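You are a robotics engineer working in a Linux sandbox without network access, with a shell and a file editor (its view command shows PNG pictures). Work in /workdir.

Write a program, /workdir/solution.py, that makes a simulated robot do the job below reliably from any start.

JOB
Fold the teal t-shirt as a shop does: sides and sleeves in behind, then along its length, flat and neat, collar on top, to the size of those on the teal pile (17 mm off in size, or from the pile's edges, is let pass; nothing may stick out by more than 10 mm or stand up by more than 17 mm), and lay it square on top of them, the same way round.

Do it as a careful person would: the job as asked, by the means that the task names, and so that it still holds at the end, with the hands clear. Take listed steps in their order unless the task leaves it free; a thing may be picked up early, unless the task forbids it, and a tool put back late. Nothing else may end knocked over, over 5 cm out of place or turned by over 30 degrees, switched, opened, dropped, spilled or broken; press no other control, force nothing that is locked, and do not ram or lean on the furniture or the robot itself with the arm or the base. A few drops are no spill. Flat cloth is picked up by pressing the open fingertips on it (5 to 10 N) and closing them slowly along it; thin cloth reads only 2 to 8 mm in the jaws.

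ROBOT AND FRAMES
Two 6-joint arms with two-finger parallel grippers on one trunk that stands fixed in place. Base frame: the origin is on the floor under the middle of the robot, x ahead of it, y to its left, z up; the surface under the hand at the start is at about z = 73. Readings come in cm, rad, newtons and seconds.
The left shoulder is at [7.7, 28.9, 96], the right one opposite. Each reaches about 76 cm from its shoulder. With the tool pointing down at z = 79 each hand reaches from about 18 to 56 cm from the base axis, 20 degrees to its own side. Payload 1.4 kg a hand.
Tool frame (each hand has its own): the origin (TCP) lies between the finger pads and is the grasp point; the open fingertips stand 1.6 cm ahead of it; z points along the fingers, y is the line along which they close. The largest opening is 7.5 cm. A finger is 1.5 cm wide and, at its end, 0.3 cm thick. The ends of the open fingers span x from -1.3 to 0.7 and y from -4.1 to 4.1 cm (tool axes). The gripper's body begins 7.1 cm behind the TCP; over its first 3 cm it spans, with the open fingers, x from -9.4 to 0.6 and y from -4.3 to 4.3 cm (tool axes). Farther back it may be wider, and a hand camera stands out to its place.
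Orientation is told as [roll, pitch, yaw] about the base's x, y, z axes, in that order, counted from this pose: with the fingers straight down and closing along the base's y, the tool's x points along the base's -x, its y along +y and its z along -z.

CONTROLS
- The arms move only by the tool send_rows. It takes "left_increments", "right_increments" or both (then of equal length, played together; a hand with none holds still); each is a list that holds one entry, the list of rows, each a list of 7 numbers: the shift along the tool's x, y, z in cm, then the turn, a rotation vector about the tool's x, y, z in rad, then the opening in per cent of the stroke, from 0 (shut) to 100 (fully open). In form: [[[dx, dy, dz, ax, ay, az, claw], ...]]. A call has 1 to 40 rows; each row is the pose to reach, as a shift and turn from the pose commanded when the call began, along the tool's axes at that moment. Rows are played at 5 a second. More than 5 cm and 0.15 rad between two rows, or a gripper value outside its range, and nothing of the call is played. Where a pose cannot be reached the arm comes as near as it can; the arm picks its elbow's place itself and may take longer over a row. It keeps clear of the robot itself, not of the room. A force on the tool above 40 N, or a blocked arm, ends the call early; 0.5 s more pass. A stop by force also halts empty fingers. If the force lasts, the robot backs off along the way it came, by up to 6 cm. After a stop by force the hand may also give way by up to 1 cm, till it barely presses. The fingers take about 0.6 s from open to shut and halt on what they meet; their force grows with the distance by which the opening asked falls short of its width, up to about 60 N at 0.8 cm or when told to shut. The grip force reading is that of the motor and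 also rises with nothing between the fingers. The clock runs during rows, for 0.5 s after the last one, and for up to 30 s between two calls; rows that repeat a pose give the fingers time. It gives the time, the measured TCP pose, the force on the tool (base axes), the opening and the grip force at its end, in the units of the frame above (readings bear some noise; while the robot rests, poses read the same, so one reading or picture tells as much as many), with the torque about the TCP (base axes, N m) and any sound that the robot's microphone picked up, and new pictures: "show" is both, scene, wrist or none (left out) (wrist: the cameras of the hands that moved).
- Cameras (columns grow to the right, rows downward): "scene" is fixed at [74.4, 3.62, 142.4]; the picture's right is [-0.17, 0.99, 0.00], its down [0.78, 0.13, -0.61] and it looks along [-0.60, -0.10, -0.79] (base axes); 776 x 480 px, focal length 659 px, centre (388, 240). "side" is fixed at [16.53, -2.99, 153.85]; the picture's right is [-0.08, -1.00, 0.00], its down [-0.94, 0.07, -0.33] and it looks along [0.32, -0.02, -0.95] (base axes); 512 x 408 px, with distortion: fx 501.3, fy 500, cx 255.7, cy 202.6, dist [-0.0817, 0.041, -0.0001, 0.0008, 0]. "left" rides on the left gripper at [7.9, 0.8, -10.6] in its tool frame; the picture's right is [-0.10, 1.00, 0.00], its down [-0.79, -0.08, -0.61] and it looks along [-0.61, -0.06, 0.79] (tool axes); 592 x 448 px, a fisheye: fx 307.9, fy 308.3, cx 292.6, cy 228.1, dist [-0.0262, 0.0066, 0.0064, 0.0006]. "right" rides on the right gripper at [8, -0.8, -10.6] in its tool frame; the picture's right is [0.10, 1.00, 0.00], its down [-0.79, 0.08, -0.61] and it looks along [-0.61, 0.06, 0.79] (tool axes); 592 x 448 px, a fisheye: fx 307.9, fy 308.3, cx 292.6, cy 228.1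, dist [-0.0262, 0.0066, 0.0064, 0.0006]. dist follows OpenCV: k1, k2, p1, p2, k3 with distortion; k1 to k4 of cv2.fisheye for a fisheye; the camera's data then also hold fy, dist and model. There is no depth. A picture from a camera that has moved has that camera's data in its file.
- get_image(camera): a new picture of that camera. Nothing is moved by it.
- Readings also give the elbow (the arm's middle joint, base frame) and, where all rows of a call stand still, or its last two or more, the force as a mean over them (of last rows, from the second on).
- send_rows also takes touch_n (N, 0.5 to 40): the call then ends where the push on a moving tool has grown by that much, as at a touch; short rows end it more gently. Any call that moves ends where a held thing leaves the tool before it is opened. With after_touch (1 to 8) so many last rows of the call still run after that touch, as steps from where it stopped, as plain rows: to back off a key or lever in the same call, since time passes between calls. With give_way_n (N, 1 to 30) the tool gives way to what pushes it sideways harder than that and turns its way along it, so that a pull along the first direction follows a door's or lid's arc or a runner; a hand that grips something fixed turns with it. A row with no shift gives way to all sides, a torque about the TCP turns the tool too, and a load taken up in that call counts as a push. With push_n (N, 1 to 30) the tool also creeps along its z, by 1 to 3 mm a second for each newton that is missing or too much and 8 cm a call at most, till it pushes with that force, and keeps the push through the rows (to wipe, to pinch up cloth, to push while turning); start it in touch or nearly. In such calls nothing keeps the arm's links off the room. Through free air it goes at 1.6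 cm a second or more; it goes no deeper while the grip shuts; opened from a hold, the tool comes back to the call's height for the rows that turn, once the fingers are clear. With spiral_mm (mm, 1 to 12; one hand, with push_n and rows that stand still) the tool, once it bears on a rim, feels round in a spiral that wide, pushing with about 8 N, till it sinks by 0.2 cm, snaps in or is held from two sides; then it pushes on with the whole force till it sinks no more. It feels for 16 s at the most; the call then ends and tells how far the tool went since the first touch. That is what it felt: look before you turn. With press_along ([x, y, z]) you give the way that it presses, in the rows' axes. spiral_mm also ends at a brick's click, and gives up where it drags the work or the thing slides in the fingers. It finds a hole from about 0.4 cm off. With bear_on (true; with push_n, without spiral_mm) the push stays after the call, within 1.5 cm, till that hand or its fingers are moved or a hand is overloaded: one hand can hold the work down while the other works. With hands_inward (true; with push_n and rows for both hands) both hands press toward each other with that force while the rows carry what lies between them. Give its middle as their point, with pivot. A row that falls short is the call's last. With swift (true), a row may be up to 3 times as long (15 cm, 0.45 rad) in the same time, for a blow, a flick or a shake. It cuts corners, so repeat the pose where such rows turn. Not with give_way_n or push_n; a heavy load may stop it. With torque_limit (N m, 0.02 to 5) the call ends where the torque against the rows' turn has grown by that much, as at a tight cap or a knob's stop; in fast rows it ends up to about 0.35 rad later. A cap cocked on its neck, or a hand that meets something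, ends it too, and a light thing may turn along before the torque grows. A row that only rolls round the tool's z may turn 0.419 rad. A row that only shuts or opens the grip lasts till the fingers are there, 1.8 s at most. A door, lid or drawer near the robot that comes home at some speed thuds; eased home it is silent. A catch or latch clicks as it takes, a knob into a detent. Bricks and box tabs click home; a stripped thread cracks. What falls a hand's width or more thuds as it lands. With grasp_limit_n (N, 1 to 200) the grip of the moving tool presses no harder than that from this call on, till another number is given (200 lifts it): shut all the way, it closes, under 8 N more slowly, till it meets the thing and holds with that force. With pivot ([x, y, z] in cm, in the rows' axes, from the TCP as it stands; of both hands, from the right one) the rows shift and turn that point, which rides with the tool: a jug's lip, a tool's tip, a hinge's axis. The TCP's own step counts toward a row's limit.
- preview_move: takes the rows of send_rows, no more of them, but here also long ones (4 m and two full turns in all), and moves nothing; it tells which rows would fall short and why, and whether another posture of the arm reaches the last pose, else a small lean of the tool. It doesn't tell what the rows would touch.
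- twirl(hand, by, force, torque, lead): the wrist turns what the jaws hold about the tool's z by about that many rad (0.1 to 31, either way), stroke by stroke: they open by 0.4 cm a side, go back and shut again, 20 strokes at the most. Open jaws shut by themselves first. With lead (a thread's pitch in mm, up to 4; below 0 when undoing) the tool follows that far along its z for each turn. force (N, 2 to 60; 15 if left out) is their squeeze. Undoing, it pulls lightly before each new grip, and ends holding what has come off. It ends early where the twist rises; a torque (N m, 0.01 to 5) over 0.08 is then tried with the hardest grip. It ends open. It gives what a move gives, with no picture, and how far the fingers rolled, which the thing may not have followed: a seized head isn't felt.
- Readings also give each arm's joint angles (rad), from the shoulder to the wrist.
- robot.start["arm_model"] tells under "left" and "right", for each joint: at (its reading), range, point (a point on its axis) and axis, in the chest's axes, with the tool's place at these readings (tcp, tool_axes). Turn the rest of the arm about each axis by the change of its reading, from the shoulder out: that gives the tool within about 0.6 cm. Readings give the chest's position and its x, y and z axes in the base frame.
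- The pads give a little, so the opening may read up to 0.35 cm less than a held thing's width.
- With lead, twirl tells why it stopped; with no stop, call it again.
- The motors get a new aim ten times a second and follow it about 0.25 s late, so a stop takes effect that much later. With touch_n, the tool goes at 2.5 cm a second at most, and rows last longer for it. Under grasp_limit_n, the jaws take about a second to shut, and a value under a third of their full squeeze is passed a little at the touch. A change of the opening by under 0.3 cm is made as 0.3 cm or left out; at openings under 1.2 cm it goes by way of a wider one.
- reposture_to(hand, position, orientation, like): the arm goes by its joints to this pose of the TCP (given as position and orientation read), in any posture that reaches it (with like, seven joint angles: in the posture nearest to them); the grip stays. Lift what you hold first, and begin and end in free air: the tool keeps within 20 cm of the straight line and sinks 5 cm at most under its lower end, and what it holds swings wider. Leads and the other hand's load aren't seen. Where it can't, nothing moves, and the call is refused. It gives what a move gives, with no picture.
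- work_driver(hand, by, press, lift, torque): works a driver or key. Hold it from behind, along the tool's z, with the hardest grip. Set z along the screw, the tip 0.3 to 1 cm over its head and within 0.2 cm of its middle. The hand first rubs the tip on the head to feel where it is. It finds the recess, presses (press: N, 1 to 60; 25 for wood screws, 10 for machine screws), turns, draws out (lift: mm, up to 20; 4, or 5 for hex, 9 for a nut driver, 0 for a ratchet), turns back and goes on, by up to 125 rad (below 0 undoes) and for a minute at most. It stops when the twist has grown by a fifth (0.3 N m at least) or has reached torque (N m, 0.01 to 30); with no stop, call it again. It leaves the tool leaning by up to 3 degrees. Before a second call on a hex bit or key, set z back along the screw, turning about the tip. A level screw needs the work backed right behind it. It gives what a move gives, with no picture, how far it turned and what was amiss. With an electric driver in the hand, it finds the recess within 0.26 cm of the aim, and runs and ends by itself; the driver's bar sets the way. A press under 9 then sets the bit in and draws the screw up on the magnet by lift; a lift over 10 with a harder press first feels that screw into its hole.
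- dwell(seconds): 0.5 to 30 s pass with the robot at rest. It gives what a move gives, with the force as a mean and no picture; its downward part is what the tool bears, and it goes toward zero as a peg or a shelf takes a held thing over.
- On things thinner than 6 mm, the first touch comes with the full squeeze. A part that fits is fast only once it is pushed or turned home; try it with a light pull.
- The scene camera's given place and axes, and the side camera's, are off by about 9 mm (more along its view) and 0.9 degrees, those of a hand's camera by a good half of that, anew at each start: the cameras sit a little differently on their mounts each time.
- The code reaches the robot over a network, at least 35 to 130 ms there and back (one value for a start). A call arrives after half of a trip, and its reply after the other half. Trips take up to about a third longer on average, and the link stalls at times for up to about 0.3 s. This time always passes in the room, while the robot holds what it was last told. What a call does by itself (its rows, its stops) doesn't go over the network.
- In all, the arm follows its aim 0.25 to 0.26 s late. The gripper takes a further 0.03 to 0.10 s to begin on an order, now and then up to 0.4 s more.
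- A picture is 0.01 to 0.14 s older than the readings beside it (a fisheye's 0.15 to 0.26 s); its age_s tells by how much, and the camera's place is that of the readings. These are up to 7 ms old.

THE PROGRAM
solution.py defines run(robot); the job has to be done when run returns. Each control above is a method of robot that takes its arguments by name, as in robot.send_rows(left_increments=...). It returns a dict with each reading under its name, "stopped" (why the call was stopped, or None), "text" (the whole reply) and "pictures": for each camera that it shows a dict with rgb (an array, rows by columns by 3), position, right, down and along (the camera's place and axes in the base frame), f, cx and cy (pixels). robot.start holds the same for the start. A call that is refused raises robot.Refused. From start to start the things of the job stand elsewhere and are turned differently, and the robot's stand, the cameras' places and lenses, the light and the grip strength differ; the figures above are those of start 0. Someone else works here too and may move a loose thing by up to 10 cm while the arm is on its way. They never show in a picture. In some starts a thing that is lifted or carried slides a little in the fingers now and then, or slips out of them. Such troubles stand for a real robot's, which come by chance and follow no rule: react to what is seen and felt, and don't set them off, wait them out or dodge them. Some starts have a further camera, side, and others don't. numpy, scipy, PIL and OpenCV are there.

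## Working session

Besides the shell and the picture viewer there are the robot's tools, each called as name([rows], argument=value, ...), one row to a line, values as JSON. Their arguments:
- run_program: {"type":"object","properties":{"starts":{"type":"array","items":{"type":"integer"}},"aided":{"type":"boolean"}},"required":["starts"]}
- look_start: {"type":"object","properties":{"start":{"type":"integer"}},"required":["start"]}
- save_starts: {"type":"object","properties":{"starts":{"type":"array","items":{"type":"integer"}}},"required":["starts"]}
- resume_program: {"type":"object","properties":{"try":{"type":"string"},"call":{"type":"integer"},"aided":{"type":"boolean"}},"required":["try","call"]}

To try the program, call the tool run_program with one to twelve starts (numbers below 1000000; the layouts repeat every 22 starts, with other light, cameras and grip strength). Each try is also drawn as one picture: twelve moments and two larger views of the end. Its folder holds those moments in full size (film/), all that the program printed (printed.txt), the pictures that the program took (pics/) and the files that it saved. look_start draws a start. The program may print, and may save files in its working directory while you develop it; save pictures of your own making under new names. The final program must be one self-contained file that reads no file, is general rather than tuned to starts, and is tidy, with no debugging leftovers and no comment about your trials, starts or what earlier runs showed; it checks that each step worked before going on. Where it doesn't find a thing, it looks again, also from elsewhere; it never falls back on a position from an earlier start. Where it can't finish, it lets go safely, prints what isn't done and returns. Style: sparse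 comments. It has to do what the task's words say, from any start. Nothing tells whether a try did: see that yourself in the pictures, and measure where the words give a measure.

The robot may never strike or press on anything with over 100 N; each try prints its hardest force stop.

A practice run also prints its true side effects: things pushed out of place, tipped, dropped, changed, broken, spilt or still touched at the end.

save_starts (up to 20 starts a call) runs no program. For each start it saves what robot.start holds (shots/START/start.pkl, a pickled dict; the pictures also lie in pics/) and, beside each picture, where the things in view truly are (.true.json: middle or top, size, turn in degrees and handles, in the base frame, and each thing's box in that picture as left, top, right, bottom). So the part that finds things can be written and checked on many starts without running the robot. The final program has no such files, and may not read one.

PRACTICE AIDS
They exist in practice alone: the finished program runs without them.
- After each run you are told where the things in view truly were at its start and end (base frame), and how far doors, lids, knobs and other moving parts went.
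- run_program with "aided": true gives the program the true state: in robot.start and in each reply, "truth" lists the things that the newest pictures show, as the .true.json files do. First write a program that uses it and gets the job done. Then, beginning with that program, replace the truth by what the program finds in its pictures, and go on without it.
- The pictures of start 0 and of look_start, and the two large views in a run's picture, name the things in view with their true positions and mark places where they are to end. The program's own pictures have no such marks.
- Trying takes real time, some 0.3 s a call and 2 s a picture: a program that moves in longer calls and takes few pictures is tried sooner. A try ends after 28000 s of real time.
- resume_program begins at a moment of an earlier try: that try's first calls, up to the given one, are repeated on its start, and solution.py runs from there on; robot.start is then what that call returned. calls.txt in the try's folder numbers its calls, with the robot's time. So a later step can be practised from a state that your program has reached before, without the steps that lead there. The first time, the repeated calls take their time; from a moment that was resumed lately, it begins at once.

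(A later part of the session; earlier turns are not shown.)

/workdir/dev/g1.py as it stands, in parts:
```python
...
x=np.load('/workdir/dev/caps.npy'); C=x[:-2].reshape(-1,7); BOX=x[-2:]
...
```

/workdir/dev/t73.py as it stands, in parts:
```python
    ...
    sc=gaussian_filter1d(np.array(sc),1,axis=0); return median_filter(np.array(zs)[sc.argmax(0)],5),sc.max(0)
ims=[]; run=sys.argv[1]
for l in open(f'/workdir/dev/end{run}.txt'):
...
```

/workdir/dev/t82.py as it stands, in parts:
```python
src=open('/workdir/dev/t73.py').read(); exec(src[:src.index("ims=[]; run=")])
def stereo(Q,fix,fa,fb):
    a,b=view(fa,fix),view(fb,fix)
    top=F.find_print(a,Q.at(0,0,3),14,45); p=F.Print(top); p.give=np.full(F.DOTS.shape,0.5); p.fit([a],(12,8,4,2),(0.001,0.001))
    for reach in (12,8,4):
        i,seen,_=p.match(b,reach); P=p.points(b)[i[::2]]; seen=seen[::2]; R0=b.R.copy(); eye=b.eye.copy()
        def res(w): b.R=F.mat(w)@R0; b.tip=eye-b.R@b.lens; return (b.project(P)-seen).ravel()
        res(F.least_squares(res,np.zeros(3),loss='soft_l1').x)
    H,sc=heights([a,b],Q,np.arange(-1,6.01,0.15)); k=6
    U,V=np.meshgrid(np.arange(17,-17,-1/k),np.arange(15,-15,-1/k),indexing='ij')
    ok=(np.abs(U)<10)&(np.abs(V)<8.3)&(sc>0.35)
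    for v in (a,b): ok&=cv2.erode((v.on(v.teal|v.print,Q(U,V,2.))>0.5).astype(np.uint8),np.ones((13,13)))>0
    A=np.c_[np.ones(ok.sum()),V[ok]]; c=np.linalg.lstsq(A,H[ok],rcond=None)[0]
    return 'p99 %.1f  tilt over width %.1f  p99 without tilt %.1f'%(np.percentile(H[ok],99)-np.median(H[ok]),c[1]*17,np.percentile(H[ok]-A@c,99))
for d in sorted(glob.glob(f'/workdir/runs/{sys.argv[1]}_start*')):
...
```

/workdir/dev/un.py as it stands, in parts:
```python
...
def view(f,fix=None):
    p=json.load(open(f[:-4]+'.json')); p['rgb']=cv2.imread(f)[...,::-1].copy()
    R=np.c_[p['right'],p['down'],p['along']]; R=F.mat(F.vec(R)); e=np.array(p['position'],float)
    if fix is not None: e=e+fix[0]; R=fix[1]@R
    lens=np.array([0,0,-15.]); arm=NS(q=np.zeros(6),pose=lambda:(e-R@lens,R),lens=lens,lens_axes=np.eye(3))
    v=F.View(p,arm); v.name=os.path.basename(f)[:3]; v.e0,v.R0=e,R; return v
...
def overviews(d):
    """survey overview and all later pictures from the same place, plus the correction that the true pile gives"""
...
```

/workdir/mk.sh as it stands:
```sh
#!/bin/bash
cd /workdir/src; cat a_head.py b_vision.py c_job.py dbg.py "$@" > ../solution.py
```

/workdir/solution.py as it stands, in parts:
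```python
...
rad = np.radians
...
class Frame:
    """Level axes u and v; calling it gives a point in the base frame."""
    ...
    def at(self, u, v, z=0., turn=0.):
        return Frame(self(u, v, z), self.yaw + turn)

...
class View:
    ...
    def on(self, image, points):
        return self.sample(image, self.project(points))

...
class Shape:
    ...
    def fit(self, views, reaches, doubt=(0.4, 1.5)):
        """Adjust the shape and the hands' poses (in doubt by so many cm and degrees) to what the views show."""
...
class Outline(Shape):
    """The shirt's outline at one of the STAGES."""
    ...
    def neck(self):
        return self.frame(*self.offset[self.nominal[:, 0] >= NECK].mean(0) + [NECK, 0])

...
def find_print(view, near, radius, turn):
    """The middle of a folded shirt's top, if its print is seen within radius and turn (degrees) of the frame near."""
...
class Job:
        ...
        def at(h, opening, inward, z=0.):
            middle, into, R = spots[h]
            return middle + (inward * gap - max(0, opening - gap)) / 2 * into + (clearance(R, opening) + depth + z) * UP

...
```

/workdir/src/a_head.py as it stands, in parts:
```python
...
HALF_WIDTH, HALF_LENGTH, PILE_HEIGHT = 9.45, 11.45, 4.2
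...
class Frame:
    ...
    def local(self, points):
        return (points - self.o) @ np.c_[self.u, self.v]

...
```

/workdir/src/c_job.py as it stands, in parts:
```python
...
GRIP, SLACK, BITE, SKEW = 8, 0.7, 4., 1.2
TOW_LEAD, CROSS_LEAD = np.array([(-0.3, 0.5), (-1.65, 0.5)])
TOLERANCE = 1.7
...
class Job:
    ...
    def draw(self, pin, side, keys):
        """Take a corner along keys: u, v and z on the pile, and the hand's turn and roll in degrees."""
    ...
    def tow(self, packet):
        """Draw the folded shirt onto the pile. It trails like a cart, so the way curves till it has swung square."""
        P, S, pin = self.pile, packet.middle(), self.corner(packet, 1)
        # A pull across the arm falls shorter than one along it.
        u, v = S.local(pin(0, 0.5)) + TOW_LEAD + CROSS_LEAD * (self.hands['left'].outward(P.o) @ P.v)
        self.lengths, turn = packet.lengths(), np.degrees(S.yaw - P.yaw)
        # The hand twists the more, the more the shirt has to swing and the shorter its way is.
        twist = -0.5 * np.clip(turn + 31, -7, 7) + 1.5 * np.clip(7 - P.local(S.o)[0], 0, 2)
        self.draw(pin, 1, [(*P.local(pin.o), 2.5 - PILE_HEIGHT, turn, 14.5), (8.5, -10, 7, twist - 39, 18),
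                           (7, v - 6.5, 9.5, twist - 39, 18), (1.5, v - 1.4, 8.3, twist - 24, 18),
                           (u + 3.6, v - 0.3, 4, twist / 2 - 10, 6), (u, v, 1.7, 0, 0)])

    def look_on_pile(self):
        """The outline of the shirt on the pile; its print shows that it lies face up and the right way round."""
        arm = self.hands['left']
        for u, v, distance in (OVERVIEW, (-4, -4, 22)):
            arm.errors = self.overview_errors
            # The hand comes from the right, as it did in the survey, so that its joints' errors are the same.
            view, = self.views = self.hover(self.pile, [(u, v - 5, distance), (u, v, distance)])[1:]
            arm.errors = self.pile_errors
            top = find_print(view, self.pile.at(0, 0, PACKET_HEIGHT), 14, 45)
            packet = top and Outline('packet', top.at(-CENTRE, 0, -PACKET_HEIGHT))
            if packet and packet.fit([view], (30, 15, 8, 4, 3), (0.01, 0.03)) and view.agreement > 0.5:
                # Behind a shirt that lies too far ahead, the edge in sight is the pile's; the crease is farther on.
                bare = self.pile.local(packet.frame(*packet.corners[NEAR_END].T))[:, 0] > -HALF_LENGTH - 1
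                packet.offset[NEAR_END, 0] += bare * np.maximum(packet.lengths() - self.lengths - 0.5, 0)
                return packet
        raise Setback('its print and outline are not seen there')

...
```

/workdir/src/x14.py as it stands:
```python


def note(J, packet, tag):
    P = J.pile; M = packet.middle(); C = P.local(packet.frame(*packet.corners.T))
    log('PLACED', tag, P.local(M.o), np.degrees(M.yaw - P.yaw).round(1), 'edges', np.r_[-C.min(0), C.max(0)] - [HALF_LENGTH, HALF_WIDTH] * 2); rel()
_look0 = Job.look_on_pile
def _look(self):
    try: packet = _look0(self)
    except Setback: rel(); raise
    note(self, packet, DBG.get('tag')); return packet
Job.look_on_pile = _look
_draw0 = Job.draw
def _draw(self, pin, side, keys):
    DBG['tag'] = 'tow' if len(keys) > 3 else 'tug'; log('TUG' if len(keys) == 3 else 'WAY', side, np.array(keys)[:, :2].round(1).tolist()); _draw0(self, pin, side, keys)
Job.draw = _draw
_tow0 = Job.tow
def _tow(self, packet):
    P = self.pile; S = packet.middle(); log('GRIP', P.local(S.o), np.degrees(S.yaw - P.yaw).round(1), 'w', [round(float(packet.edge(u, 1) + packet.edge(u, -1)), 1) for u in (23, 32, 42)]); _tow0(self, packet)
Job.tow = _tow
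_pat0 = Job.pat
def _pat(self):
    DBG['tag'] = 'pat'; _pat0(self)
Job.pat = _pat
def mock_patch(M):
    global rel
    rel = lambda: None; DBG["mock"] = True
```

View /workdir/dev/f240232.png

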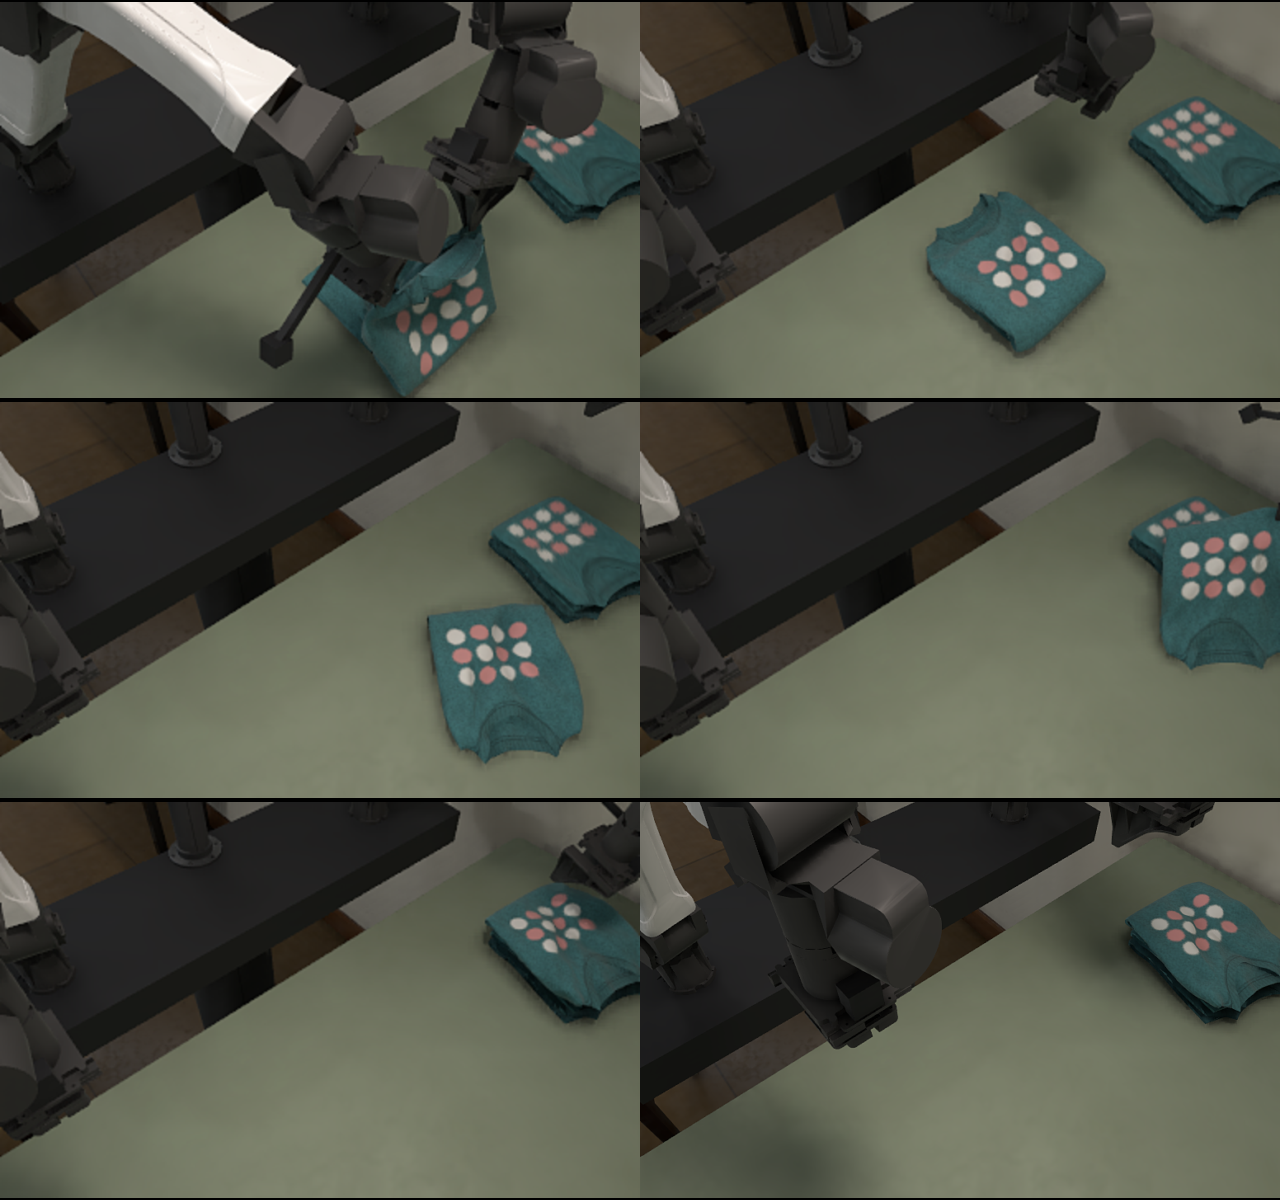

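```bash
cd /workdir; python3 - <<'E'
p='src/c_job.py'; s=open(p).read()
old=s[s.index("        # The hand twists the more, the more the shirt has to swing and"):s.index("    def look_on_pile")]
new='''        # The hand twists the more, the more the shirt has to swing; from farther back, the way also curves wider.
        wide = np.clip(7 - P.local(S.o)[0], 0, 2)
        twist = 1.5 * wide - 0.5 * np.clip(turn + 31, -7, 7)
        self.draw(pin, 1, [(*P.local(pin.o), 2.5 - PILE_HEIGHT, turn, 14.5), (8.5, -10, 7, twist - 39, 18),
                           (7, v - 6.5 + 1.6 * wide, 9.5, twist - 39, 18), (1.5, v - 1.4 + wide, 8.3, twist - 24, 18),
                           (u + 3.6, v - 0.3 + wide / 2, 4, twist / 2 - 10, 6), (u, v, 1.7, 0, 0)])

'''
s=s.replace(old,new).replace("np.array([(-0.3, 0.5), (-1.65, 0.5)])","np.array([(-0.2, 0.5), (-1.65, 0.5)])")
open(p,'w').write(s)
E
./mk.sh x14.py; python3 dev/mock2.py q 11 12 1 2>&1 | grep -v "^TUG\|PLACED tug" | tail -30
cat src/a_head.py src/b_vision.py src/c_job.py > solution.py; cp solution.py dev/final_056.py; diff dev/final_055.py solution.py; awk 'length>120' solution.py | wc -l
python3 -c "
import random; random.seed(1640); x=[random.randrange(1000,10**6) for _ in range(200)]
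print('random',[(n,n%22) for n in x[:10]]); print('far',[(n,n%22) for n in x[10:] if n%22 in (11,12)][:5])"
```

```text
The shirt is folded and lies on the pile.
== 11 #102 go_home t=237.2
#7 pinch t=20.2 gap 1.8 at 0/10 stand 0.8 elbow 34
GRIP [  5.45 -27.51] -30.7 w [18.9, 18.9, 18.9]
WAY 1 [[1.4, -17.4], [8.5, -10.0], [7.0, 3.5], [1.5, 7.7], [-5.7, 8.0], [-9.3, 7.5]]
PLACED tow [0.5 1.5] 1.1 edges [-0.31 -1.27  0.6   1.68]
PLACED pat [0.5 1.5] 1.1 edges [-0.31 -1.27  0.6   1.68]
The shirt is folded and lies on the pile.
== 12 #102 go_home t=237.2
#16 pinch t=40.8 gap 2.3 at 0/10 stand 0.6 elbow 37
GRIP [  6.45 -27.51] -30.7 w [18.9, 18.9, 18.9]
WAY 1 [[2.4, -17.4], [8.5, -10.0], [7.0, 1.9], [1.5, 6.6], [-5.6, 7.5], [-9.2, 7.5]]
PLACED tow [ 0.5 -1.5] 1.1 edges [-0.31  1.73  0.6  -1.32]
PLACED pat [ 0.5 -1.5] 1.1 edges [-0.31  1.73  0.6  -1.32]
The shirt is folded and lies on the pile.
== 1 #102 go_home t=236.0
#50 survey t=121.6 gap 51.6 at 2/3 stand 15.7 elbow 43 lean 7
GRIP [ 10.45 -27.51] -30.7 w [18.9, 18.9, 18.9]
WAY 1 [[6.4, -17.4], [8.5, -10.0], [7.0, 1.0], [1.5, 6.1], [-5.8, 7.2], [-9.4, 7.5]]
PLACED tow [0.5 1.5] 1.1 edges [-0.31 -1.27  0.6   1.68]
PLACED pat [0.5 1.5] 1.1 edges [-0.31 -1.27  0.6   1.68]
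669c669
< TOW_LEAD, CROSS_LEAD = np.array([(-0.3, 0.5), (-1.65, 0.5)])
---
> TOW_LEAD, CROSS_LEAD = np.array([(-0.2, 0.5), (-1.65, 0.5)])
1036,1037c1036,1038
<         # The hand twists the more, the more the shirt has to swing and the shorter its way is.
<         twist = -0.5 * np.clip(turn + 31, -7, 7) + 1.5 * np.clip(7 - P.local(S.o)[0], 0, 2)
---
>         # The hand twists the more, the more the shirt has to swing; from farther back, the way also curves wider.
>         wide = np.clip(7 - P.local(S.o)[0], 0, 2)
>         twist = 1.5 * wide - 0.5 * np.clip(turn + 31, -7, 7)
1039,1040c1040,1041
<                            (7, v - 6.5, 9.5, twist - 39, 18), (1.5, v - 1.4, 8.3, twist - 24, 18),
<                            (u + 3.6, v - 0.3, 4, twist / 2 - 10, 6), (u, v, 1.7, 0, 0)])
---
>                            (7, v - 6.5 + 1.6 * wide, 9.5, twist - 39, 18), (1.5, v - 1.4 + wide, 8.3, twist - 24, 18),
>                            (u + 3.6, v - 0.3 + wide / 2, 4, twist / 2 - 10, 6), (u, v, 1.7, 0, 0)])
0
random [(832560, 14), (536512, 20), (349672, 4), (527362, 0), (553709, 13), (788807, 19), (863606, 18), (724508, 4), (631960, 10), (902556, 6)]
far [(514636, 12), (489797, 11), (475057, 11), (502624, 12), (533402, 12)]
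```

run_program(starts=[489797,514636,832560,536512,349672,527362,553709,788807,863606,724508,631960,902556])

```text
start 489797: the program ran to its end; ended at 209 s after 77 calls; force stops 0; side effects: none; picture: runs/056_start489797/film.png
truly, at the start (base frame, cm): teal t-shirt middle [51.4, -2.6, 73.2], its own corners (two of the hem, then the upper outer ends) [[30.0, -21.4, 73.2], [26.8, 11.7, 73.2], [60.4, 23.6, 73.3], [65.3, -26.7, 73.3]], the middle of its top edge [71.6, -0.7, 73.2], 100% lying open; folded teal t-shirt middle [53.2, 46.5, 76.1], turned -75.0 degrees; folded teal t-shirt middle [54.5, 46.7, 74.0], turned -78.0 degrees
truly, at the end (base frame, cm): teal t-shirt middle [51.9, 47.1, 78.3], its own corners (two of the hem, then the upper outer ends) [[59.4, 50.7, 78.2], [59.6, 49.2, 78.1], [54.0, 53.0, 78.5], [54.3, 44.7, 78.1]], the middle of its top edge [63.5, 49.7, 77.3], 28% lying open; folded teal t-shirt middle [53.0, 46.7, 76.1], turned -73.0 degrees; folded teal t-shirt middle [54.5, 46.7, 74.0], turned -78.0 degrees
The shirt is folded and lies on the pile.

start 514636: the program ran to its end; ended at 215 s after 77 calls; force stops 0; side effects: none; picture: runs/056_start514636/film.png
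truly, at the start (base frame, cm): teal t-shirt middle [53.3, 9.3, 73.2], its own corners (two of the hem, then the upper outer ends) [[29.0, -5.6, 73.2], [31.5, 27.6, 73.2], [66.7, 33.6, 73.3], [62.9, -16.8, 73.3]], the middle of its top edge [73.5, 7.7, 73.2], 100% lying open; folded teal t-shirt middle [50.8, 46.6, 76.1], turned -71.0 degrees; folded teal t-shirt middle [52.1, 46.5, 74.0], turned -73.0 degrees
truly, at the end (base frame, cm): teal t-shirt middle [49.7, 47.3, 78.4], its own corners (two of the hem, then the upper outer ends) [[57.0, 51.7, 78.2], [57.2, 49.7, 78.2], [50.7, 53.5, 78.8], [48.2, 47.8, 77.9]], the middle of its top edge [60.7, 51.6, 77.3], 28% lying open; folded teal t-shirt middle [50.8, 46.6, 76.1], turned -71.0 degrees; folded teal t-shirt middle [52.1, 46.5, 74.0], turned -73.0 degrees
The shirt is folded and lies on the pile.

start 832560: the program ran to its end; ended at 216 s after 80 calls; force stops 0; side effects: none; picture: runs/056_start832560/film.png
truly, at the start (base frame, cm): teal t-shirt middle [50.4, -9.3, 73.2], its own corners (two of the hem, then the upper outer ends) [[32.5, -31.5, 73.2], [23.6, 0.6, 73.2], [54.8, 18.0, 73.3], [68.1, -30.6, 73.3]], the middle of its top edge [69.9, -4.0, 73.2], 100% lying open; folded teal t-shirt middle [46.2, 39.7, 76.1], turned -97.0 degrees; folded teal t-shirt middle [47.1, 38.2, 74.0], turned -99.0 degrees
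truly, at the end (base frame, cm): teal t-shirt middle [45.1, 40.0, 78.4], its own corners (two of the hem, then the upper outer ends) [[53.2, 41.4, 78.2], [53.0, 39.6, 78.3], [45.1, 37.9, 78.1], [42.9, 41.0, 77.7]], the middle of its top edge [57.3, 39.7, 77.3], 29% lying open; folded teal t-shirt middle [46.2, 39.7, 76.1], turned -97.0 degrees; folded teal t-shirt middle [47.1, 38.2, 74.0], turned -99.0 degrees
The shirt is folded and lies on the pile.

start 536512: the program ran to its end; ended at 210 s after 77 calls; force stops 0; side effects: none; picture: runs/056_start536512/film.png
truly, at the start (base frame, cm): teal t-shirt middle [51.7, -2.0, 73.2], its own corners (two of the hem, then the upper outer ends) [[30.6, -21.2, 73.2], [26.8, 11.9, 73.2], [60.3, 24.3, 73.3], [65.9, -25.8, 73.3]], the middle of its top edge [71.9, 0.2, 73.2], 100% lying open; folded teal t-shirt middle [37.5, 42.2, 76.1], turned -71.0 degrees; folded teal t-shirt middle [38.8, 42.1, 74.0], turned -73.0 degrees
truly, at the end (base frame, cm): teal t-shirt middle [36.6, 41.6, 78.3], its own corners (two of the hem, then the upper outer ends) [[44.0, 44.9, 78.7], [45.2, 42.3, 78.1], [38.2, 46.2, 79.0], [37.4, 44.0, 78.0]], the middle of its top edge [47.3, 46.0, 77.3], 27% lying open; folded teal t-shirt middle [37.4, 42.3, 76.1], turned -70.0 degrees; folded teal t-shirt middle [38.8, 42.1, 74.0], turned -73.0 degrees
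The shirt is folded and lies on the pile.

start 349672: the program ran to its end; ended at 220 s after 81 calls; force stops 0; side effects: none; picture: runs/056_start349672/film.png
truly, at the start (base frame, cm): teal t-shirt middle [43.4, 9.3, 73.2], its own corners (two of the hem, then the upper outer ends) [[17.3, -2.2, 73.2], [24.2, 30.3, 73.2], [59.8, 31.6, 73.3], [49.4, -17.8, 73.3]], the middle of its top edge [63.2, 5.1, 73.2], 100% lying open; folded teal t-shirt middle [40.1, 60.3, 76.1], turned -72.0 degrees; folded teal t-shirt middle [41.4, 60.3, 74.0], turned -75.0 degrees
truly, at the end (base frame, cm): teal t-shirt middle [39.7, 60.4, 78.3], its own corners (two of the hem, then the upper outer ends) [[47.3, 62.6, 78.0], [49.5, 60.7, 78.1], [40.5, 63.6, 78.5], [43.2, 60.8, 77.6]], the middle of its top edge [49.8, 64.7, 77.3], 28% lying open
The shirt is folded and lies on the pile.

start 527362: the program ran to its end; ended at 209 s after 76 calls; force stops 0; side effects: none; picture: runs/056_start527362/film.png
truly, at the start (base frame, cm): teal t-shirt middle [48.6, -5.9, 73.2], its own corners (two of the hem, then the upper outer ends) [[23.1, -18.7, 73.2], [28.3, 14.2, 73.2], [63.9, 17.2, 73.3], [56.0, -32.6, 73.3]], the middle of its top edge [68.6, -9.1, 73.2], 100% lying open; folded teal t-shirt middle [43.7, 36.8, 76.1], turned -108.0 degrees; folded teal t-shirt middle [44.3, 35.9, 74.0], turned -111.0 degrees
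truly, at the end (base frame, cm): teal t-shirt middle [42.2, 37.3, 78.4], its own corners (two of the hem, then the upper outer ends) [[50.5, 37.3, 78.0], [49.9, 32.6, 78.2], [42.0, 36.7, 78.5], [42.5, 37.6, 77.6]], the middle of its top edge [53.5, 33.2, 77.3], 29% lying open; folded teal t-shirt middle [43.7, 36.8, 76.1], turned -108.0 degrees; folded teal t-shirt middle [44.3, 35.9, 74.0], turned -111.0 degrees
The shirt is folded and lies on the pile.

start 553709: the program ran to its end; ended at 223 s after 79 calls; force stops 0; side effects: none; picture: runs/056_start553709/film.png
truly, at the start (base frame, cm): teal t-shirt middle [46.5, 0.6, 73.2], its own corners (two of the hem, then the upper outer ends) [[25.5, -18.7, 73.2], [21.5, 14.4, 73.2], [54.9, 27.0, 73.3], [60.9, -23.1, 73.3]], the middle of its top edge [66.6, 3.0, 73.2], 100% lying open; folded teal t-shirt middle [44.0, 42.0, 76.1], turned -63.0 degrees; folded teal t-shirt middle [45.2, 41.4, 74.0], turned -65.0 degrees
truly, at the end (base frame, cm): teal t-shirt middle [43.2, 41.1, 78.3], its own corners (two of the hem, then the upper outer ends) [[49.4, 47.0, 77.8], [52.1, 42.9, 78.3], [44.1, 46.2, 78.7], [43.3, 42.2, 77.7]], the middle of its top edge [53.4, 46.2, 77.3], 29% lying open; folded teal t-shirt middle [44.0, 42.0, 76.1], turned -63.0 degrees; folded teal t-shirt middle [45.2, 41.4, 74.0], turned -65.0 degrees
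The shirt is folded and lies on the pile.

start 788807: the program ran to its end; ended at 118 s after 45 calls; force stops 0; side effects: none; picture: runs/056_start788807/film.png
truly, at the start (base frame, cm): teal t-shirt middle [43.3, -3.4, 73.2], its own corners (two of the hem, then the upper outer ends) [[17.4, -15.3, 73.2], [23.7, 17.3, 73.2], [59.4, 19.2, 73.3], [49.8, -30.4, 73.3]], the middle of its top edge [63.2, -7.3, 73.2], 100% lying open; folded teal t-shirt middle [34.0, 49.2, 76.1], turned -59.0 degrees; folded teal t-shirt middle [35.2, 48.7, 74.0], turned -62.0 degrees
truly, at the end (base frame, cm): teal t-shirt middle [37.2, -14.1, 74.6], its own corners (two of the hem, then the upper outer ends) [[26.8, -3.3, 74.0], [27.9, 0.0, 75.6], [39.7, -22.6, 74.0], [47.3, -9.0, 73.2]], the middle of its top edge [41.8, -27.9, 74.9], 36% lying open; folded teal t-shirt middle [34.0, 49.2, 76.1], turned -59.0 degrees; folded teal t-shirt middle [35.2, 48.7, 74.0], turned -62.0 degrees
Not done: the shirt is not folded (it does not lie flat and neat)

start 863606: the program ran to its end; ended at 211 s after 77 calls; force stops 0; side effects: none; picture: runs/056_start863606/film.png
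truly, at the start (base frame, cm): teal t-shirt middle [42.9, 5.2, 73.2], its own corners (two of the hem, then the upper outer ends) [[17.8, -8.3, 73.2], [22.1, 24.7, 73.2], [57.5, 28.8, 73.3], [51.0, -21.3, 73.3]], the middle of its top edge [63.0, 2.6, 73.2], 100% lying open; folded teal t-shirt middle [43.5, 47.5, 76.1], turned -119.0 degrees; folded teal t-shirt middle [43.8, 46.8, 74.0], turned -122.0 degrees
truly, at the end (base frame, cm): teal t-shirt middle [43.1, 48.4, 78.3], its own corners (two of the hem, then the upper outer ends) [[51.7, 45.9, 78.1], [50.5, 42.8, 77.8], [47.6, 47.9, 78.0], [41.3, 49.0, 77.6]], the middle of its top edge [53.8, 44.7, 77.7], 29% lying open; folded teal t-shirt middle [43.5, 47.7, 76.1], turned -119.0 degrees; folded teal t-shirt middle [43.8, 46.8, 74.0], turned -122.0 degrees
The shirt is folded and lies on the pile.

start 724508: the program ran to its end; ended at 236 s after 81 calls; force stops 0; side effects: none; picture: runs/056_start724508/film.png
truly, at the start (base frame, cm): teal t-shirt middle [43.4, 9.3, 73.2], its own corners (two of the hem, then the upper outer ends) [[17.3, -2.2, 73.2], [24.2, 30.3, 73.2], [59.8, 31.6, 73.3], [49.4, -17.8, 73.3]], the middle of its top edge [63.2, 5.1, 73.2], 100% lying open; folded teal t-shirt middle [40.1, 60.3, 76.1], turned -72.0 degrees; folded teal t-shirt middle [41.4, 60.3, 74.0], turned -75.0 degrees
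truly, at the end (base frame, cm): teal t-shirt middle [38.4, 60.2, 78.3], its own corners (two of the hem, then the upper outer ends) [[45.4, 63.0, 78.0], [48.1, 60.3, 78.1], [39.4, 61.1, 79.1], [38.3, 63.3, 78.1]], the middle of its top edge [49.6, 62.9, 77.3], 29% lying open
The shirt is folded and lies on the pile.

start 631960: the program ran to its end; ended at 257 s after 83 calls; force stops 0; side effects: none; picture: runs/056_start631960/film.png
truly, at the start (base frame, cm): teal t-shirt middle [42.4, 9.3, 73.2], its own corners (two of the hem, then the upper outer ends) [[16.7, -3.1, 73.2], [22.5, 29.7, 73.2], [58.1, 32.2, 73.3], [49.4, -17.5, 73.3]], the middle of its top edge [62.4, 5.8, 73.2], 100% lying open; folded teal t-shirt middle [40.6, 59.8, 76.1], turned -88.0 degrees; folded teal t-shirt middle [41.7, 59.1, 74.0], turned -91.0 degrees
truly, at the end (base frame, cm): teal t-shirt middle [39.8, 60.3, 78.3], its own corners (two of the hem, then the upper outer ends) [[48.0, 63.0, 78.1], [48.4, 60.0, 78.5], [43.9, 65.0, 78.9], [39.6, 60.8, 77.6]], the middle of its top edge [51.4, 60.3, 77.3], 28% lying open
The shirt is folded and lies on the pile.

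start 902556: the program ran to its end; ended at 230 s after 86 calls; force stops 0; side effects: none; picture: runs/056_start902556/film.png
truly, at the start (base frame, cm): teal t-shirt middle [50.6, 0.9, 73.2], its own corners (two of the hem, then the upper outer ends) [[25.8, -13.2, 73.2], [29.3, 19.9, 73.2], [64.7, 24.8, 73.3], [59.4, -25.4, 73.3]], the middle of its top edge [70.8, -1.2, 73.2], 100% lying open; folded teal t-shirt middle [46.9, 41.3, 76.1], turned -78.0 degrees; folded teal t-shirt middle [48.3, 41.4, 74.0], turned -80.0 degrees
truly, at the end (base frame, cm): teal t-shirt middle [46.1, 41.5, 78.4], its own corners (two of the hem, then the upper outer ends) [[54.0, 43.6, 77.7], [56.2, 40.3, 78.6], [47.0, 45.5, 78.8], [42.8, 46.5, 79.2]], the middle of its top edge [57.4, 43.4, 77.3], 28% lying open; folded teal t-shirt middle [46.9, 41.3, 76.1], turned -78.0 degrees; folded teal t-shirt middle [48.3, 41.4, 74.0], turned -80.0 degrees
The shirt is folded and lies on the pile.
```

```bash
cd /workdir; cat > dev/end056.txt <<'E'
489797 51.9 47.1 63.5 49.7 53.0 46.7 -73
514636 49.7 47.3 60.7 51.6 50.8 46.6 -71
832560 45.1 40.0 57.3 39.7 46.2 39.7 -97
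536512 36.6 41.6 47.3 46.0 37.4 42.3 -70
349672 39.7 60.4 49.8 64.7 40.1 60.3 -72
527362 42.2 37.3 53.5 33.2 43.7 36.8 -108
553709 43.2 41.1 53.4 46.2 44.0 42.0 -63
863606 43.1 48.4 53.8 44.7 43.5 47.7 -119
724508 38.4 60.2 49.6 62.9 40.1 60.3 -72
631960 39.8 60.3 51.4 60.3 40.6 59.8 -88
902556 46.1 41.5 57.4 43.4 46.9 41.3 -78
E
python3 dev/t73.py 056 && cp dev/m.png dev/top056.png; python3 dev/t82.py 056 2>&1 | tail -30; cat runs/056_start788807/calls.txt | tr '\n' ';' | cut -c1-1500; ls runs/056_start788807/pics | grep png | tr '\n' ' '
```

```text
489797 tugs 0 true com [-0.9  0.7] neck [10.9 -0.2] | seen neck [11.4 -0.4] yaw -1.5 edges(near,right,far,left) [0.4 0.1 1.5 0.6] size [25.1 19.4]
514636 tugs 0 true com [-0.8  1. ] neck [11.   1.5] | seen neck [11.5  1.5] yaw 4.2 edges(near,right,far,left) [ 0.5 -0.7  2.   1.3] size [25.  19.6]
832560 tugs 0 true com [-1.1  0.2] neck [11.   1.4] | seen neck [10.8  1.3] yaw 3.9 edges(near,right,far,left) [0.8 0.3 1.5 1.1] size [24.4 20. ]
536512 tugs 0 true com [-1.  -0.4] neck [10.6  0.1] | seen neck [10.7  0.1] yaw -0.8 edges(near,right,far,left) [-0.2  0.1  0.8 -0.4] size [23.6 18.4]
349672 tugs 0 true com [-0.3  0.2] neck [10.6  1.2] | seen neck [10.9  1.3] yaw 1.3 edges(near,right,far,left) [ 0.7 -0.1  1.4  1.1] size [24.9 19.7]
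527362 tugs 0 true com [-1.6  0. ] neck [10.4 -0.4] | seen neck [10.8 -0.3] yaw 0.7 edges(near,right,far,left) [0.8 0.7 1.1 0.9] size [24.6 20.4]
553709 tugs 0 true com [-1.1 -0.4] neck [10.3 -0.5] | seen neck [11.  -0.6] yaw -0.1 edges(near,right,far,left) [0.1 0.8 1.4 0.2] size [24.4 19.9]
863606 tugs 0 true com [-0.7  0.4] neck [10.5  2.4] | seen neck [11.  2.] yaw 3.5 edges(near,right,far,left) [-0.2  0.1  1.8  1.2] size [24.3 19.7]
724508 tugs 0 true com [-1.6  0.4] neck [ 9.8 -0.5] | seen neck [ 9.9 -0.4] yaw -0.6 edges(near,right,far,left) [0.7 0.8 0.2 1.2] size [23.9 20.8]
631960 tugs 0 true com [-0.8  0.5] neck [10.8  0.1] | seen neck [11.   0.4] yaw 0.1 edges(near,right,far,left) [ 0.5 -0.3  1.2  0.8] size [24.6 19.4]
902556 tugs 1 true com [-0.7  0.4] neck [10.7 -0.1] | seen neck [10.1 -0.4] yaw 0.7 edges(near,right,far,left) [0.2 0.2 0.5 0.8] size [23.5 19.9]
349672 0 true top ? p99 0.9  tilt over width -0.5  p99 without tilt 0.7
349672 1 true top ? p99 0.6  tilt over width -0.1  p99 without tilt 0.6
489797 0 true top ? p99 1.3  tilt over width -0.1  p99 without tilt 1.3
489797 1 true top ? p99 1.0  tilt over width 0.2  p99 without tilt 1.1
514636 0 true top ? p99 1.4  tilt over width 0.6  p99 without tilt 1.9
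514636 1 true top ? p99 1.2  tilt over width 1.1  p99 without tilt 1.1
527362 0 true top ? p99 1.1  tilt over width -1.5  p99 without tilt 0.8
527362 1 true top ? p99 1.1  tilt over width -1.0  p99 without tilt 0.8
536512 0 true top ? p99 0.9  tilt over width 1.1  p99 without tilt 0.9
536512 1 true top ? p99 0.9  tilt over width 1.1  p99 without tilt 0.9
553709 0 true top ? p99 0.9  tilt over width -0.2  p99 without tilt 1.0
553709 1 true top ? p99 1.0  tilt over width 0.5  p99 without tilt 0.8
631960 0 true top ? p99 1.6  tilt over width 0.6  p99 without tilt 1.4
631960 1 true top ? p99 0.8  tilt over width 0.4  p99 without tilt 0.9
724508 0 true top ? p99 1.0  tilt over width -0.0  p99 without tilt 1.0
724508 1 true top ? p99 0.9  tilt over width 0.2  p99 without tilt 0.8
Traceback (most recent call last):
  File "/workdir/dev/t82.py", line 16, in <module>
    Q,fix,fs,prev=overviews(d); tops=[]
                  ~~~~~~~~~^^^
  File "<string>", line 25, in overviews
IndexError: list index out of range
1 2.2 s send_rows;2 4.6 s send_rows;3 7.6 s send_rows;4 11.7 s send_rows;5 14.8 s send_rows;6 19.1 s send_rows;7 22.1 s send_rows;8 24.3 s send_rows;9 26.9 s send_rows;10 28.1 s send_rows;11 29.5 s send_rows;12 33.5 s send_rows;13 35.7 s send_rows;14 39.0 s send_rows;15 43.6 s send_rows;16 46.4 s send_rows;17 49.1 s send_rows;18 50.9 s send_rows;19 53.1 s send_rows;20 54.1 s send_rows;21 58.0 s send_rows;22 60.4 s send_rows;23 63.6 s send_rows;24 65.5 s send_rows;25 70.4 s send_rows;26 73.3 s send_rows;27 75.7 s send_rows;28 79.6 s send_rows;29 81.6 s send_rows;30 83.9 s send_rows;31 86.9 s send_rows;32 89.4 s send_rows;33 91.0 s send_rows;34 92.9 s send_rows;35 95.2 s send_rows;36 98.2 s send_rows;37 100.7 s send_rows;38 102.1 s send_rows;39 104.0 s send_rows;40 106.2 s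 send_rows;41 109.1 s send_rows;42 111.6 s send_rows;43 113.8 s send_rows;44 116.1 s send_rows;45 117.9 s send_rows;
000_left.png 000_right.png 000_scene.png 000_side.png 001_left.png 002_left.png 002_right.png 006_left.png 006_right.png 008_left.png 008_right.png 019_left.png 019_right.png 021_left.png 021_right.png 032_left.png 032_right.png 033_left.png 033_right.png 035_left.png 035_right.png 039_left.png 039_right.png 041_left.png 041_right.png 042_left.png 042_right.png 046_left.png 046_right.png 047_left.png 047_right.png 049_left.png 049_right.png 053_left.png 053_right.png 054_left.png 054_right.png 056_left.png 056_right.png 062_left.png 062_right.png 
```

View /workdir/dev/top056.png

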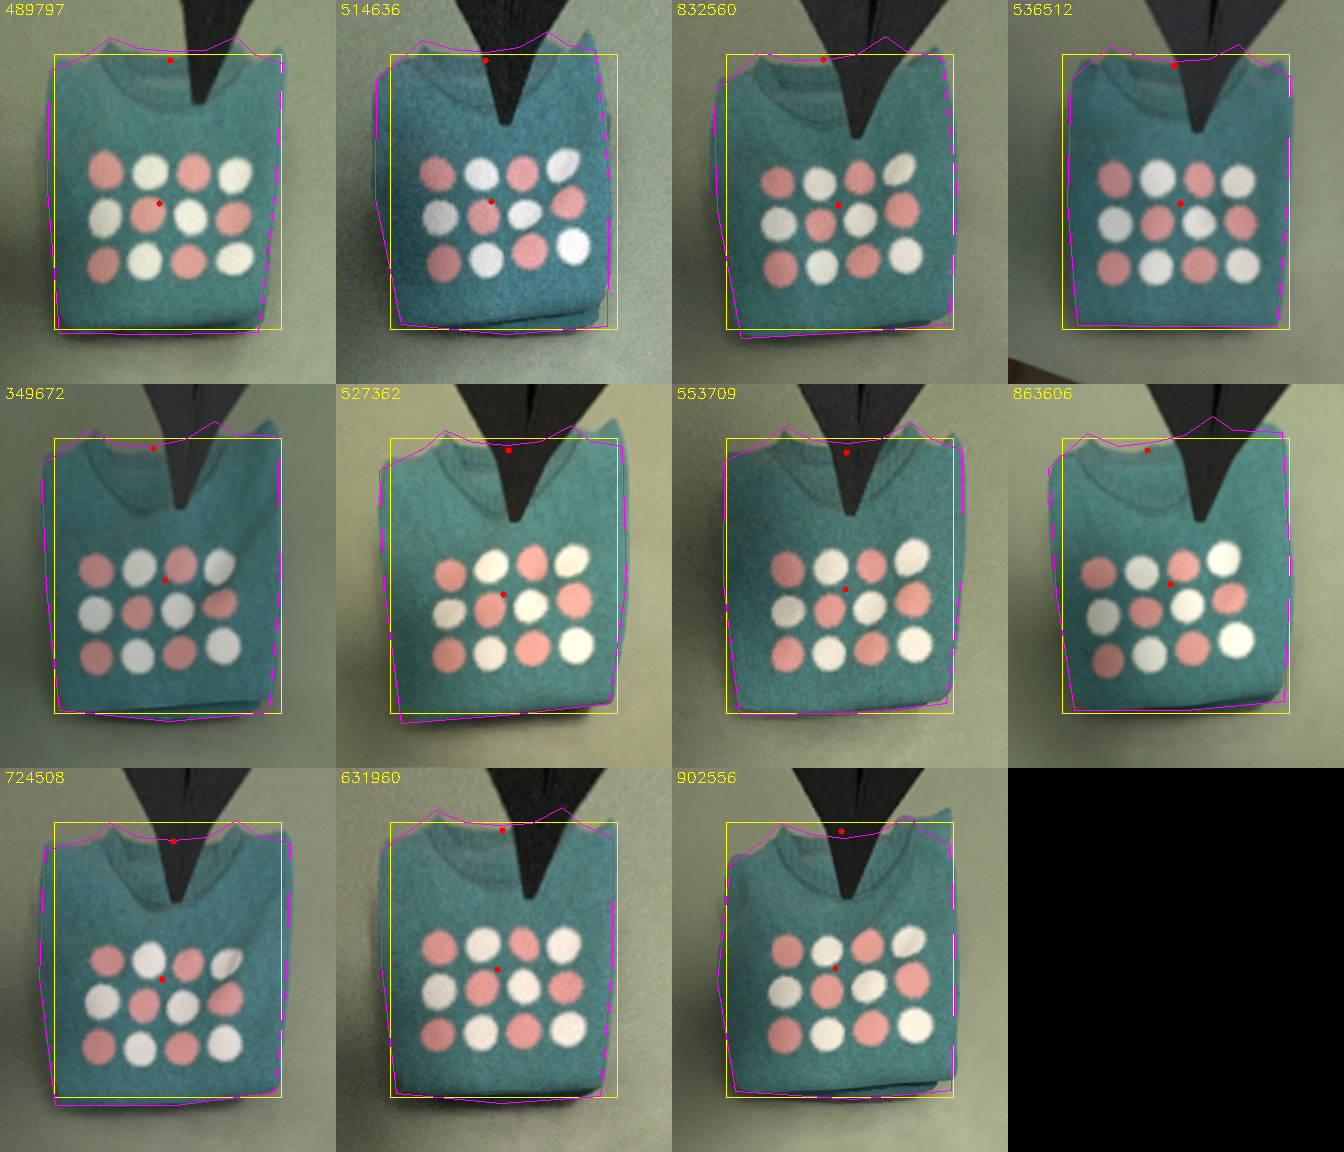

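View /workdir/runs/056_start788807/film.png

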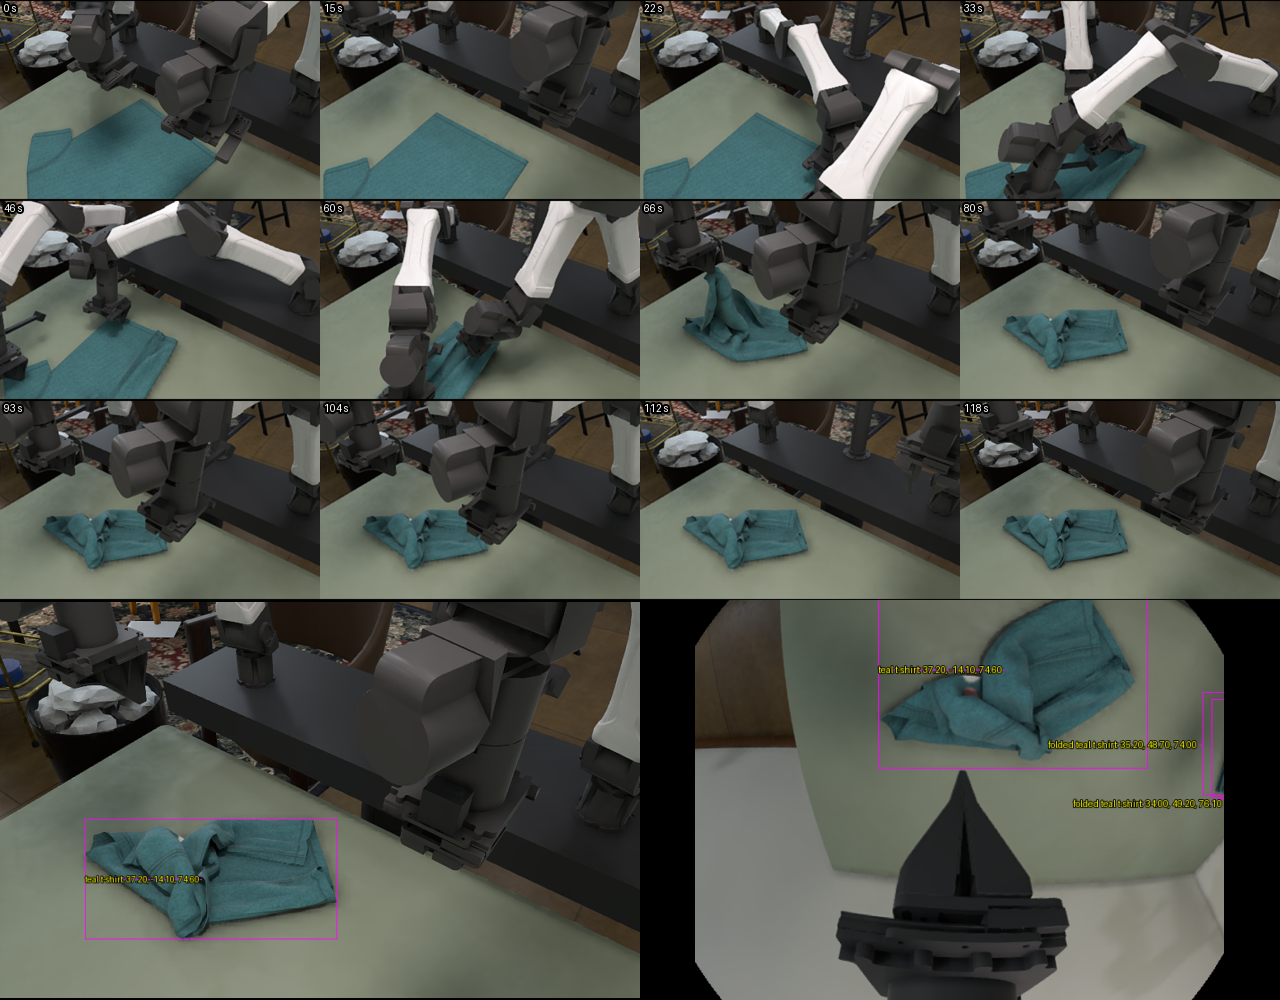

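```bash
cd /workdir; python3 - <<'E'
import cv2,glob,numpy as np
d='runs/056_start788807'
fs=[f'{d}/pics/021_right.png',glob.glob(d+'/film/05_*')[0],glob.glob(d+'/film/06_*')[0],f'{d}/pics/032_right.png',f'{d}/pics/032_left.png',f'{d}/pics/033_right.png']
ims=[]
for f in fs:
    im=cv2.resize(cv2.imread(f),(640,440)); cv2.putText(im,f.split('/')[-1],(4,18),0,0.6,(0,255,255),1); ims.append(im)
cv2.imwrite('dev/f788807.png',np.vstack([np.hstack(ims[i:i+2]) for i in (0,2,4)]))
E
cat > dev/t83.py <<'E'
# farthest teal along the pile, with the picture shifted so that the seen neck lies on the true one
src=open('/workdir/dev/t73.py').read(); exec(src[:src.index("ims=[]; run=")])
for l in open('/workdir/dev/end056.txt'):
    n,*x=l.split(); x=list(map(float,x)); d=f'/workdir/runs/056_start{n}'
    Q,fix,fs,prev=overviews(d); E=Frame((x[4],x[5],77.2),rad(x[6]+90)); neck=E.local(np.array([*x[2:4],0]))
    v=view(fs[-1],fix); top=F.find_print(v,Q.at(0,0,3),14,45)
    s=F.Outline('packet',top.at(-F.CENTRE,0,-3)).fit([v],(30,15,8,4,3),(0.01,0.03)); c=neck-E.local(s.neck())
    U,V=np.meshgrid(np.arange(-16,16,0.1),np.arange(-14,14,0.1),indexing='ij'); out=[]
    for z in (0.5,1.5):
        m=cv2.morphologyEx((v.on(v.teal,E(U,V,z))>0.5).astype(np.uint8),cv2.MORPH_OPEN,np.ones((3,3)))>0
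        out.append(np.array([-U[m].min()-11.45,-V[m].min()-9.45,U[m].max()-11.45,V[m].max()-9.45]))
    print(n,'neck shift',c,'overhang near,right,far,left at z=.5',out[0],'z=1.5',out[1],'| far after shift %.1f..%.1f'%(out[1][2]+c[0],out[0][2]+c[0]),'width %.1f'%(18.9+out[1][1]+out[1][3]))
E
python3 dev/t83.py; cmp solution.py dev/final_056.py && echo same
```

```text
489797 neck shift [-0.5  0.2] overhang near,right,far,left at z=.5 [0.2 0.5 1.  0.8] z=1.5 [0.5 0.1 0.  0.5] | far after shift -0.4..0.6 width 19.5
514636 neck shift [-0.5  0. ] overhang near,right,far,left at z=.5 [ 0.2 -0.3  2.   1.7] z=1.5 [ 0.4 -0.6  0.9  1.3] | far after shift 0.4..1.5 width 19.6
832560 neck shift [0.2 0.1] overhang near,right,far,left at z=.5 [0.6 0.4 0.8 1.5] z=1.5 [ 0.7  0.1 -0.1  1.2] | far after shift 0.2..1.1 width 20.2
536512 neck shift [-0.1  0. ] overhang near,right,far,left at z=.5 [-0.2  0.4  0.3 -0.3] z=1.5 [-0.1  0.1 -0.4 -0.5] | far after shift -0.5..0.2 width 18.5
349672 neck shift [-0.3 -0.1] overhang near,right,far,left at z=.5 [0.4 0.3 1.7 1.2] z=1.5 [ 0.6 -0.1  0.7  0.9] | far after shift 0.4..1.4 width 19.7
527362 neck shift [-0.3 -0.1] overhang near,right,far,left at z=.5 [0.6 1.1 1.8 1.1] z=1.5 [0.7 0.7 0.9 0.8] | far after shift 0.6..1.5 width 20.4
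553709 neck shift [-0.7  0.1] overhang near,right,far,left at z=.5 [-0.1  1.1  1.2  0.6] z=1.5 [0.1 0.8 0.3 0.3] | far after shift -0.4..0.5 width 20.0
863606 neck shift [-0.5  0.4] overhang near,right,far,left at z=.5 [-0.2  0.4  1.5  1.3] z=1.5 [-0.2  0.1  0.6  0.9] | far after shift 0.1..1.0 width 19.9
724508 neck shift [-0.1 -0. ] overhang near,right,far,left at z=.5 [ 0.6  1.1 -0.2  1.4] z=1.5 [ 0.8  0.7 -1.1  1.1] | far after shift -1.2..-0.3 width 20.7
631960 neck shift [-0.2 -0.3] overhang near,right,far,left at z=.5 [0.2 0.1 0.5 1.1] z=1.5 [ 0.4 -0.3 -0.5  0.8] | far after shift -0.7..0.3 width 19.4
902556 neck shift [0.6 0.2] overhang near,right,far,left at z=.5 [-0.   0.6  1.4  0.8] z=1.5 [0.1 0.2 0.5 0.6] | far after shift 1.2..2.1 width 19.7
same
```

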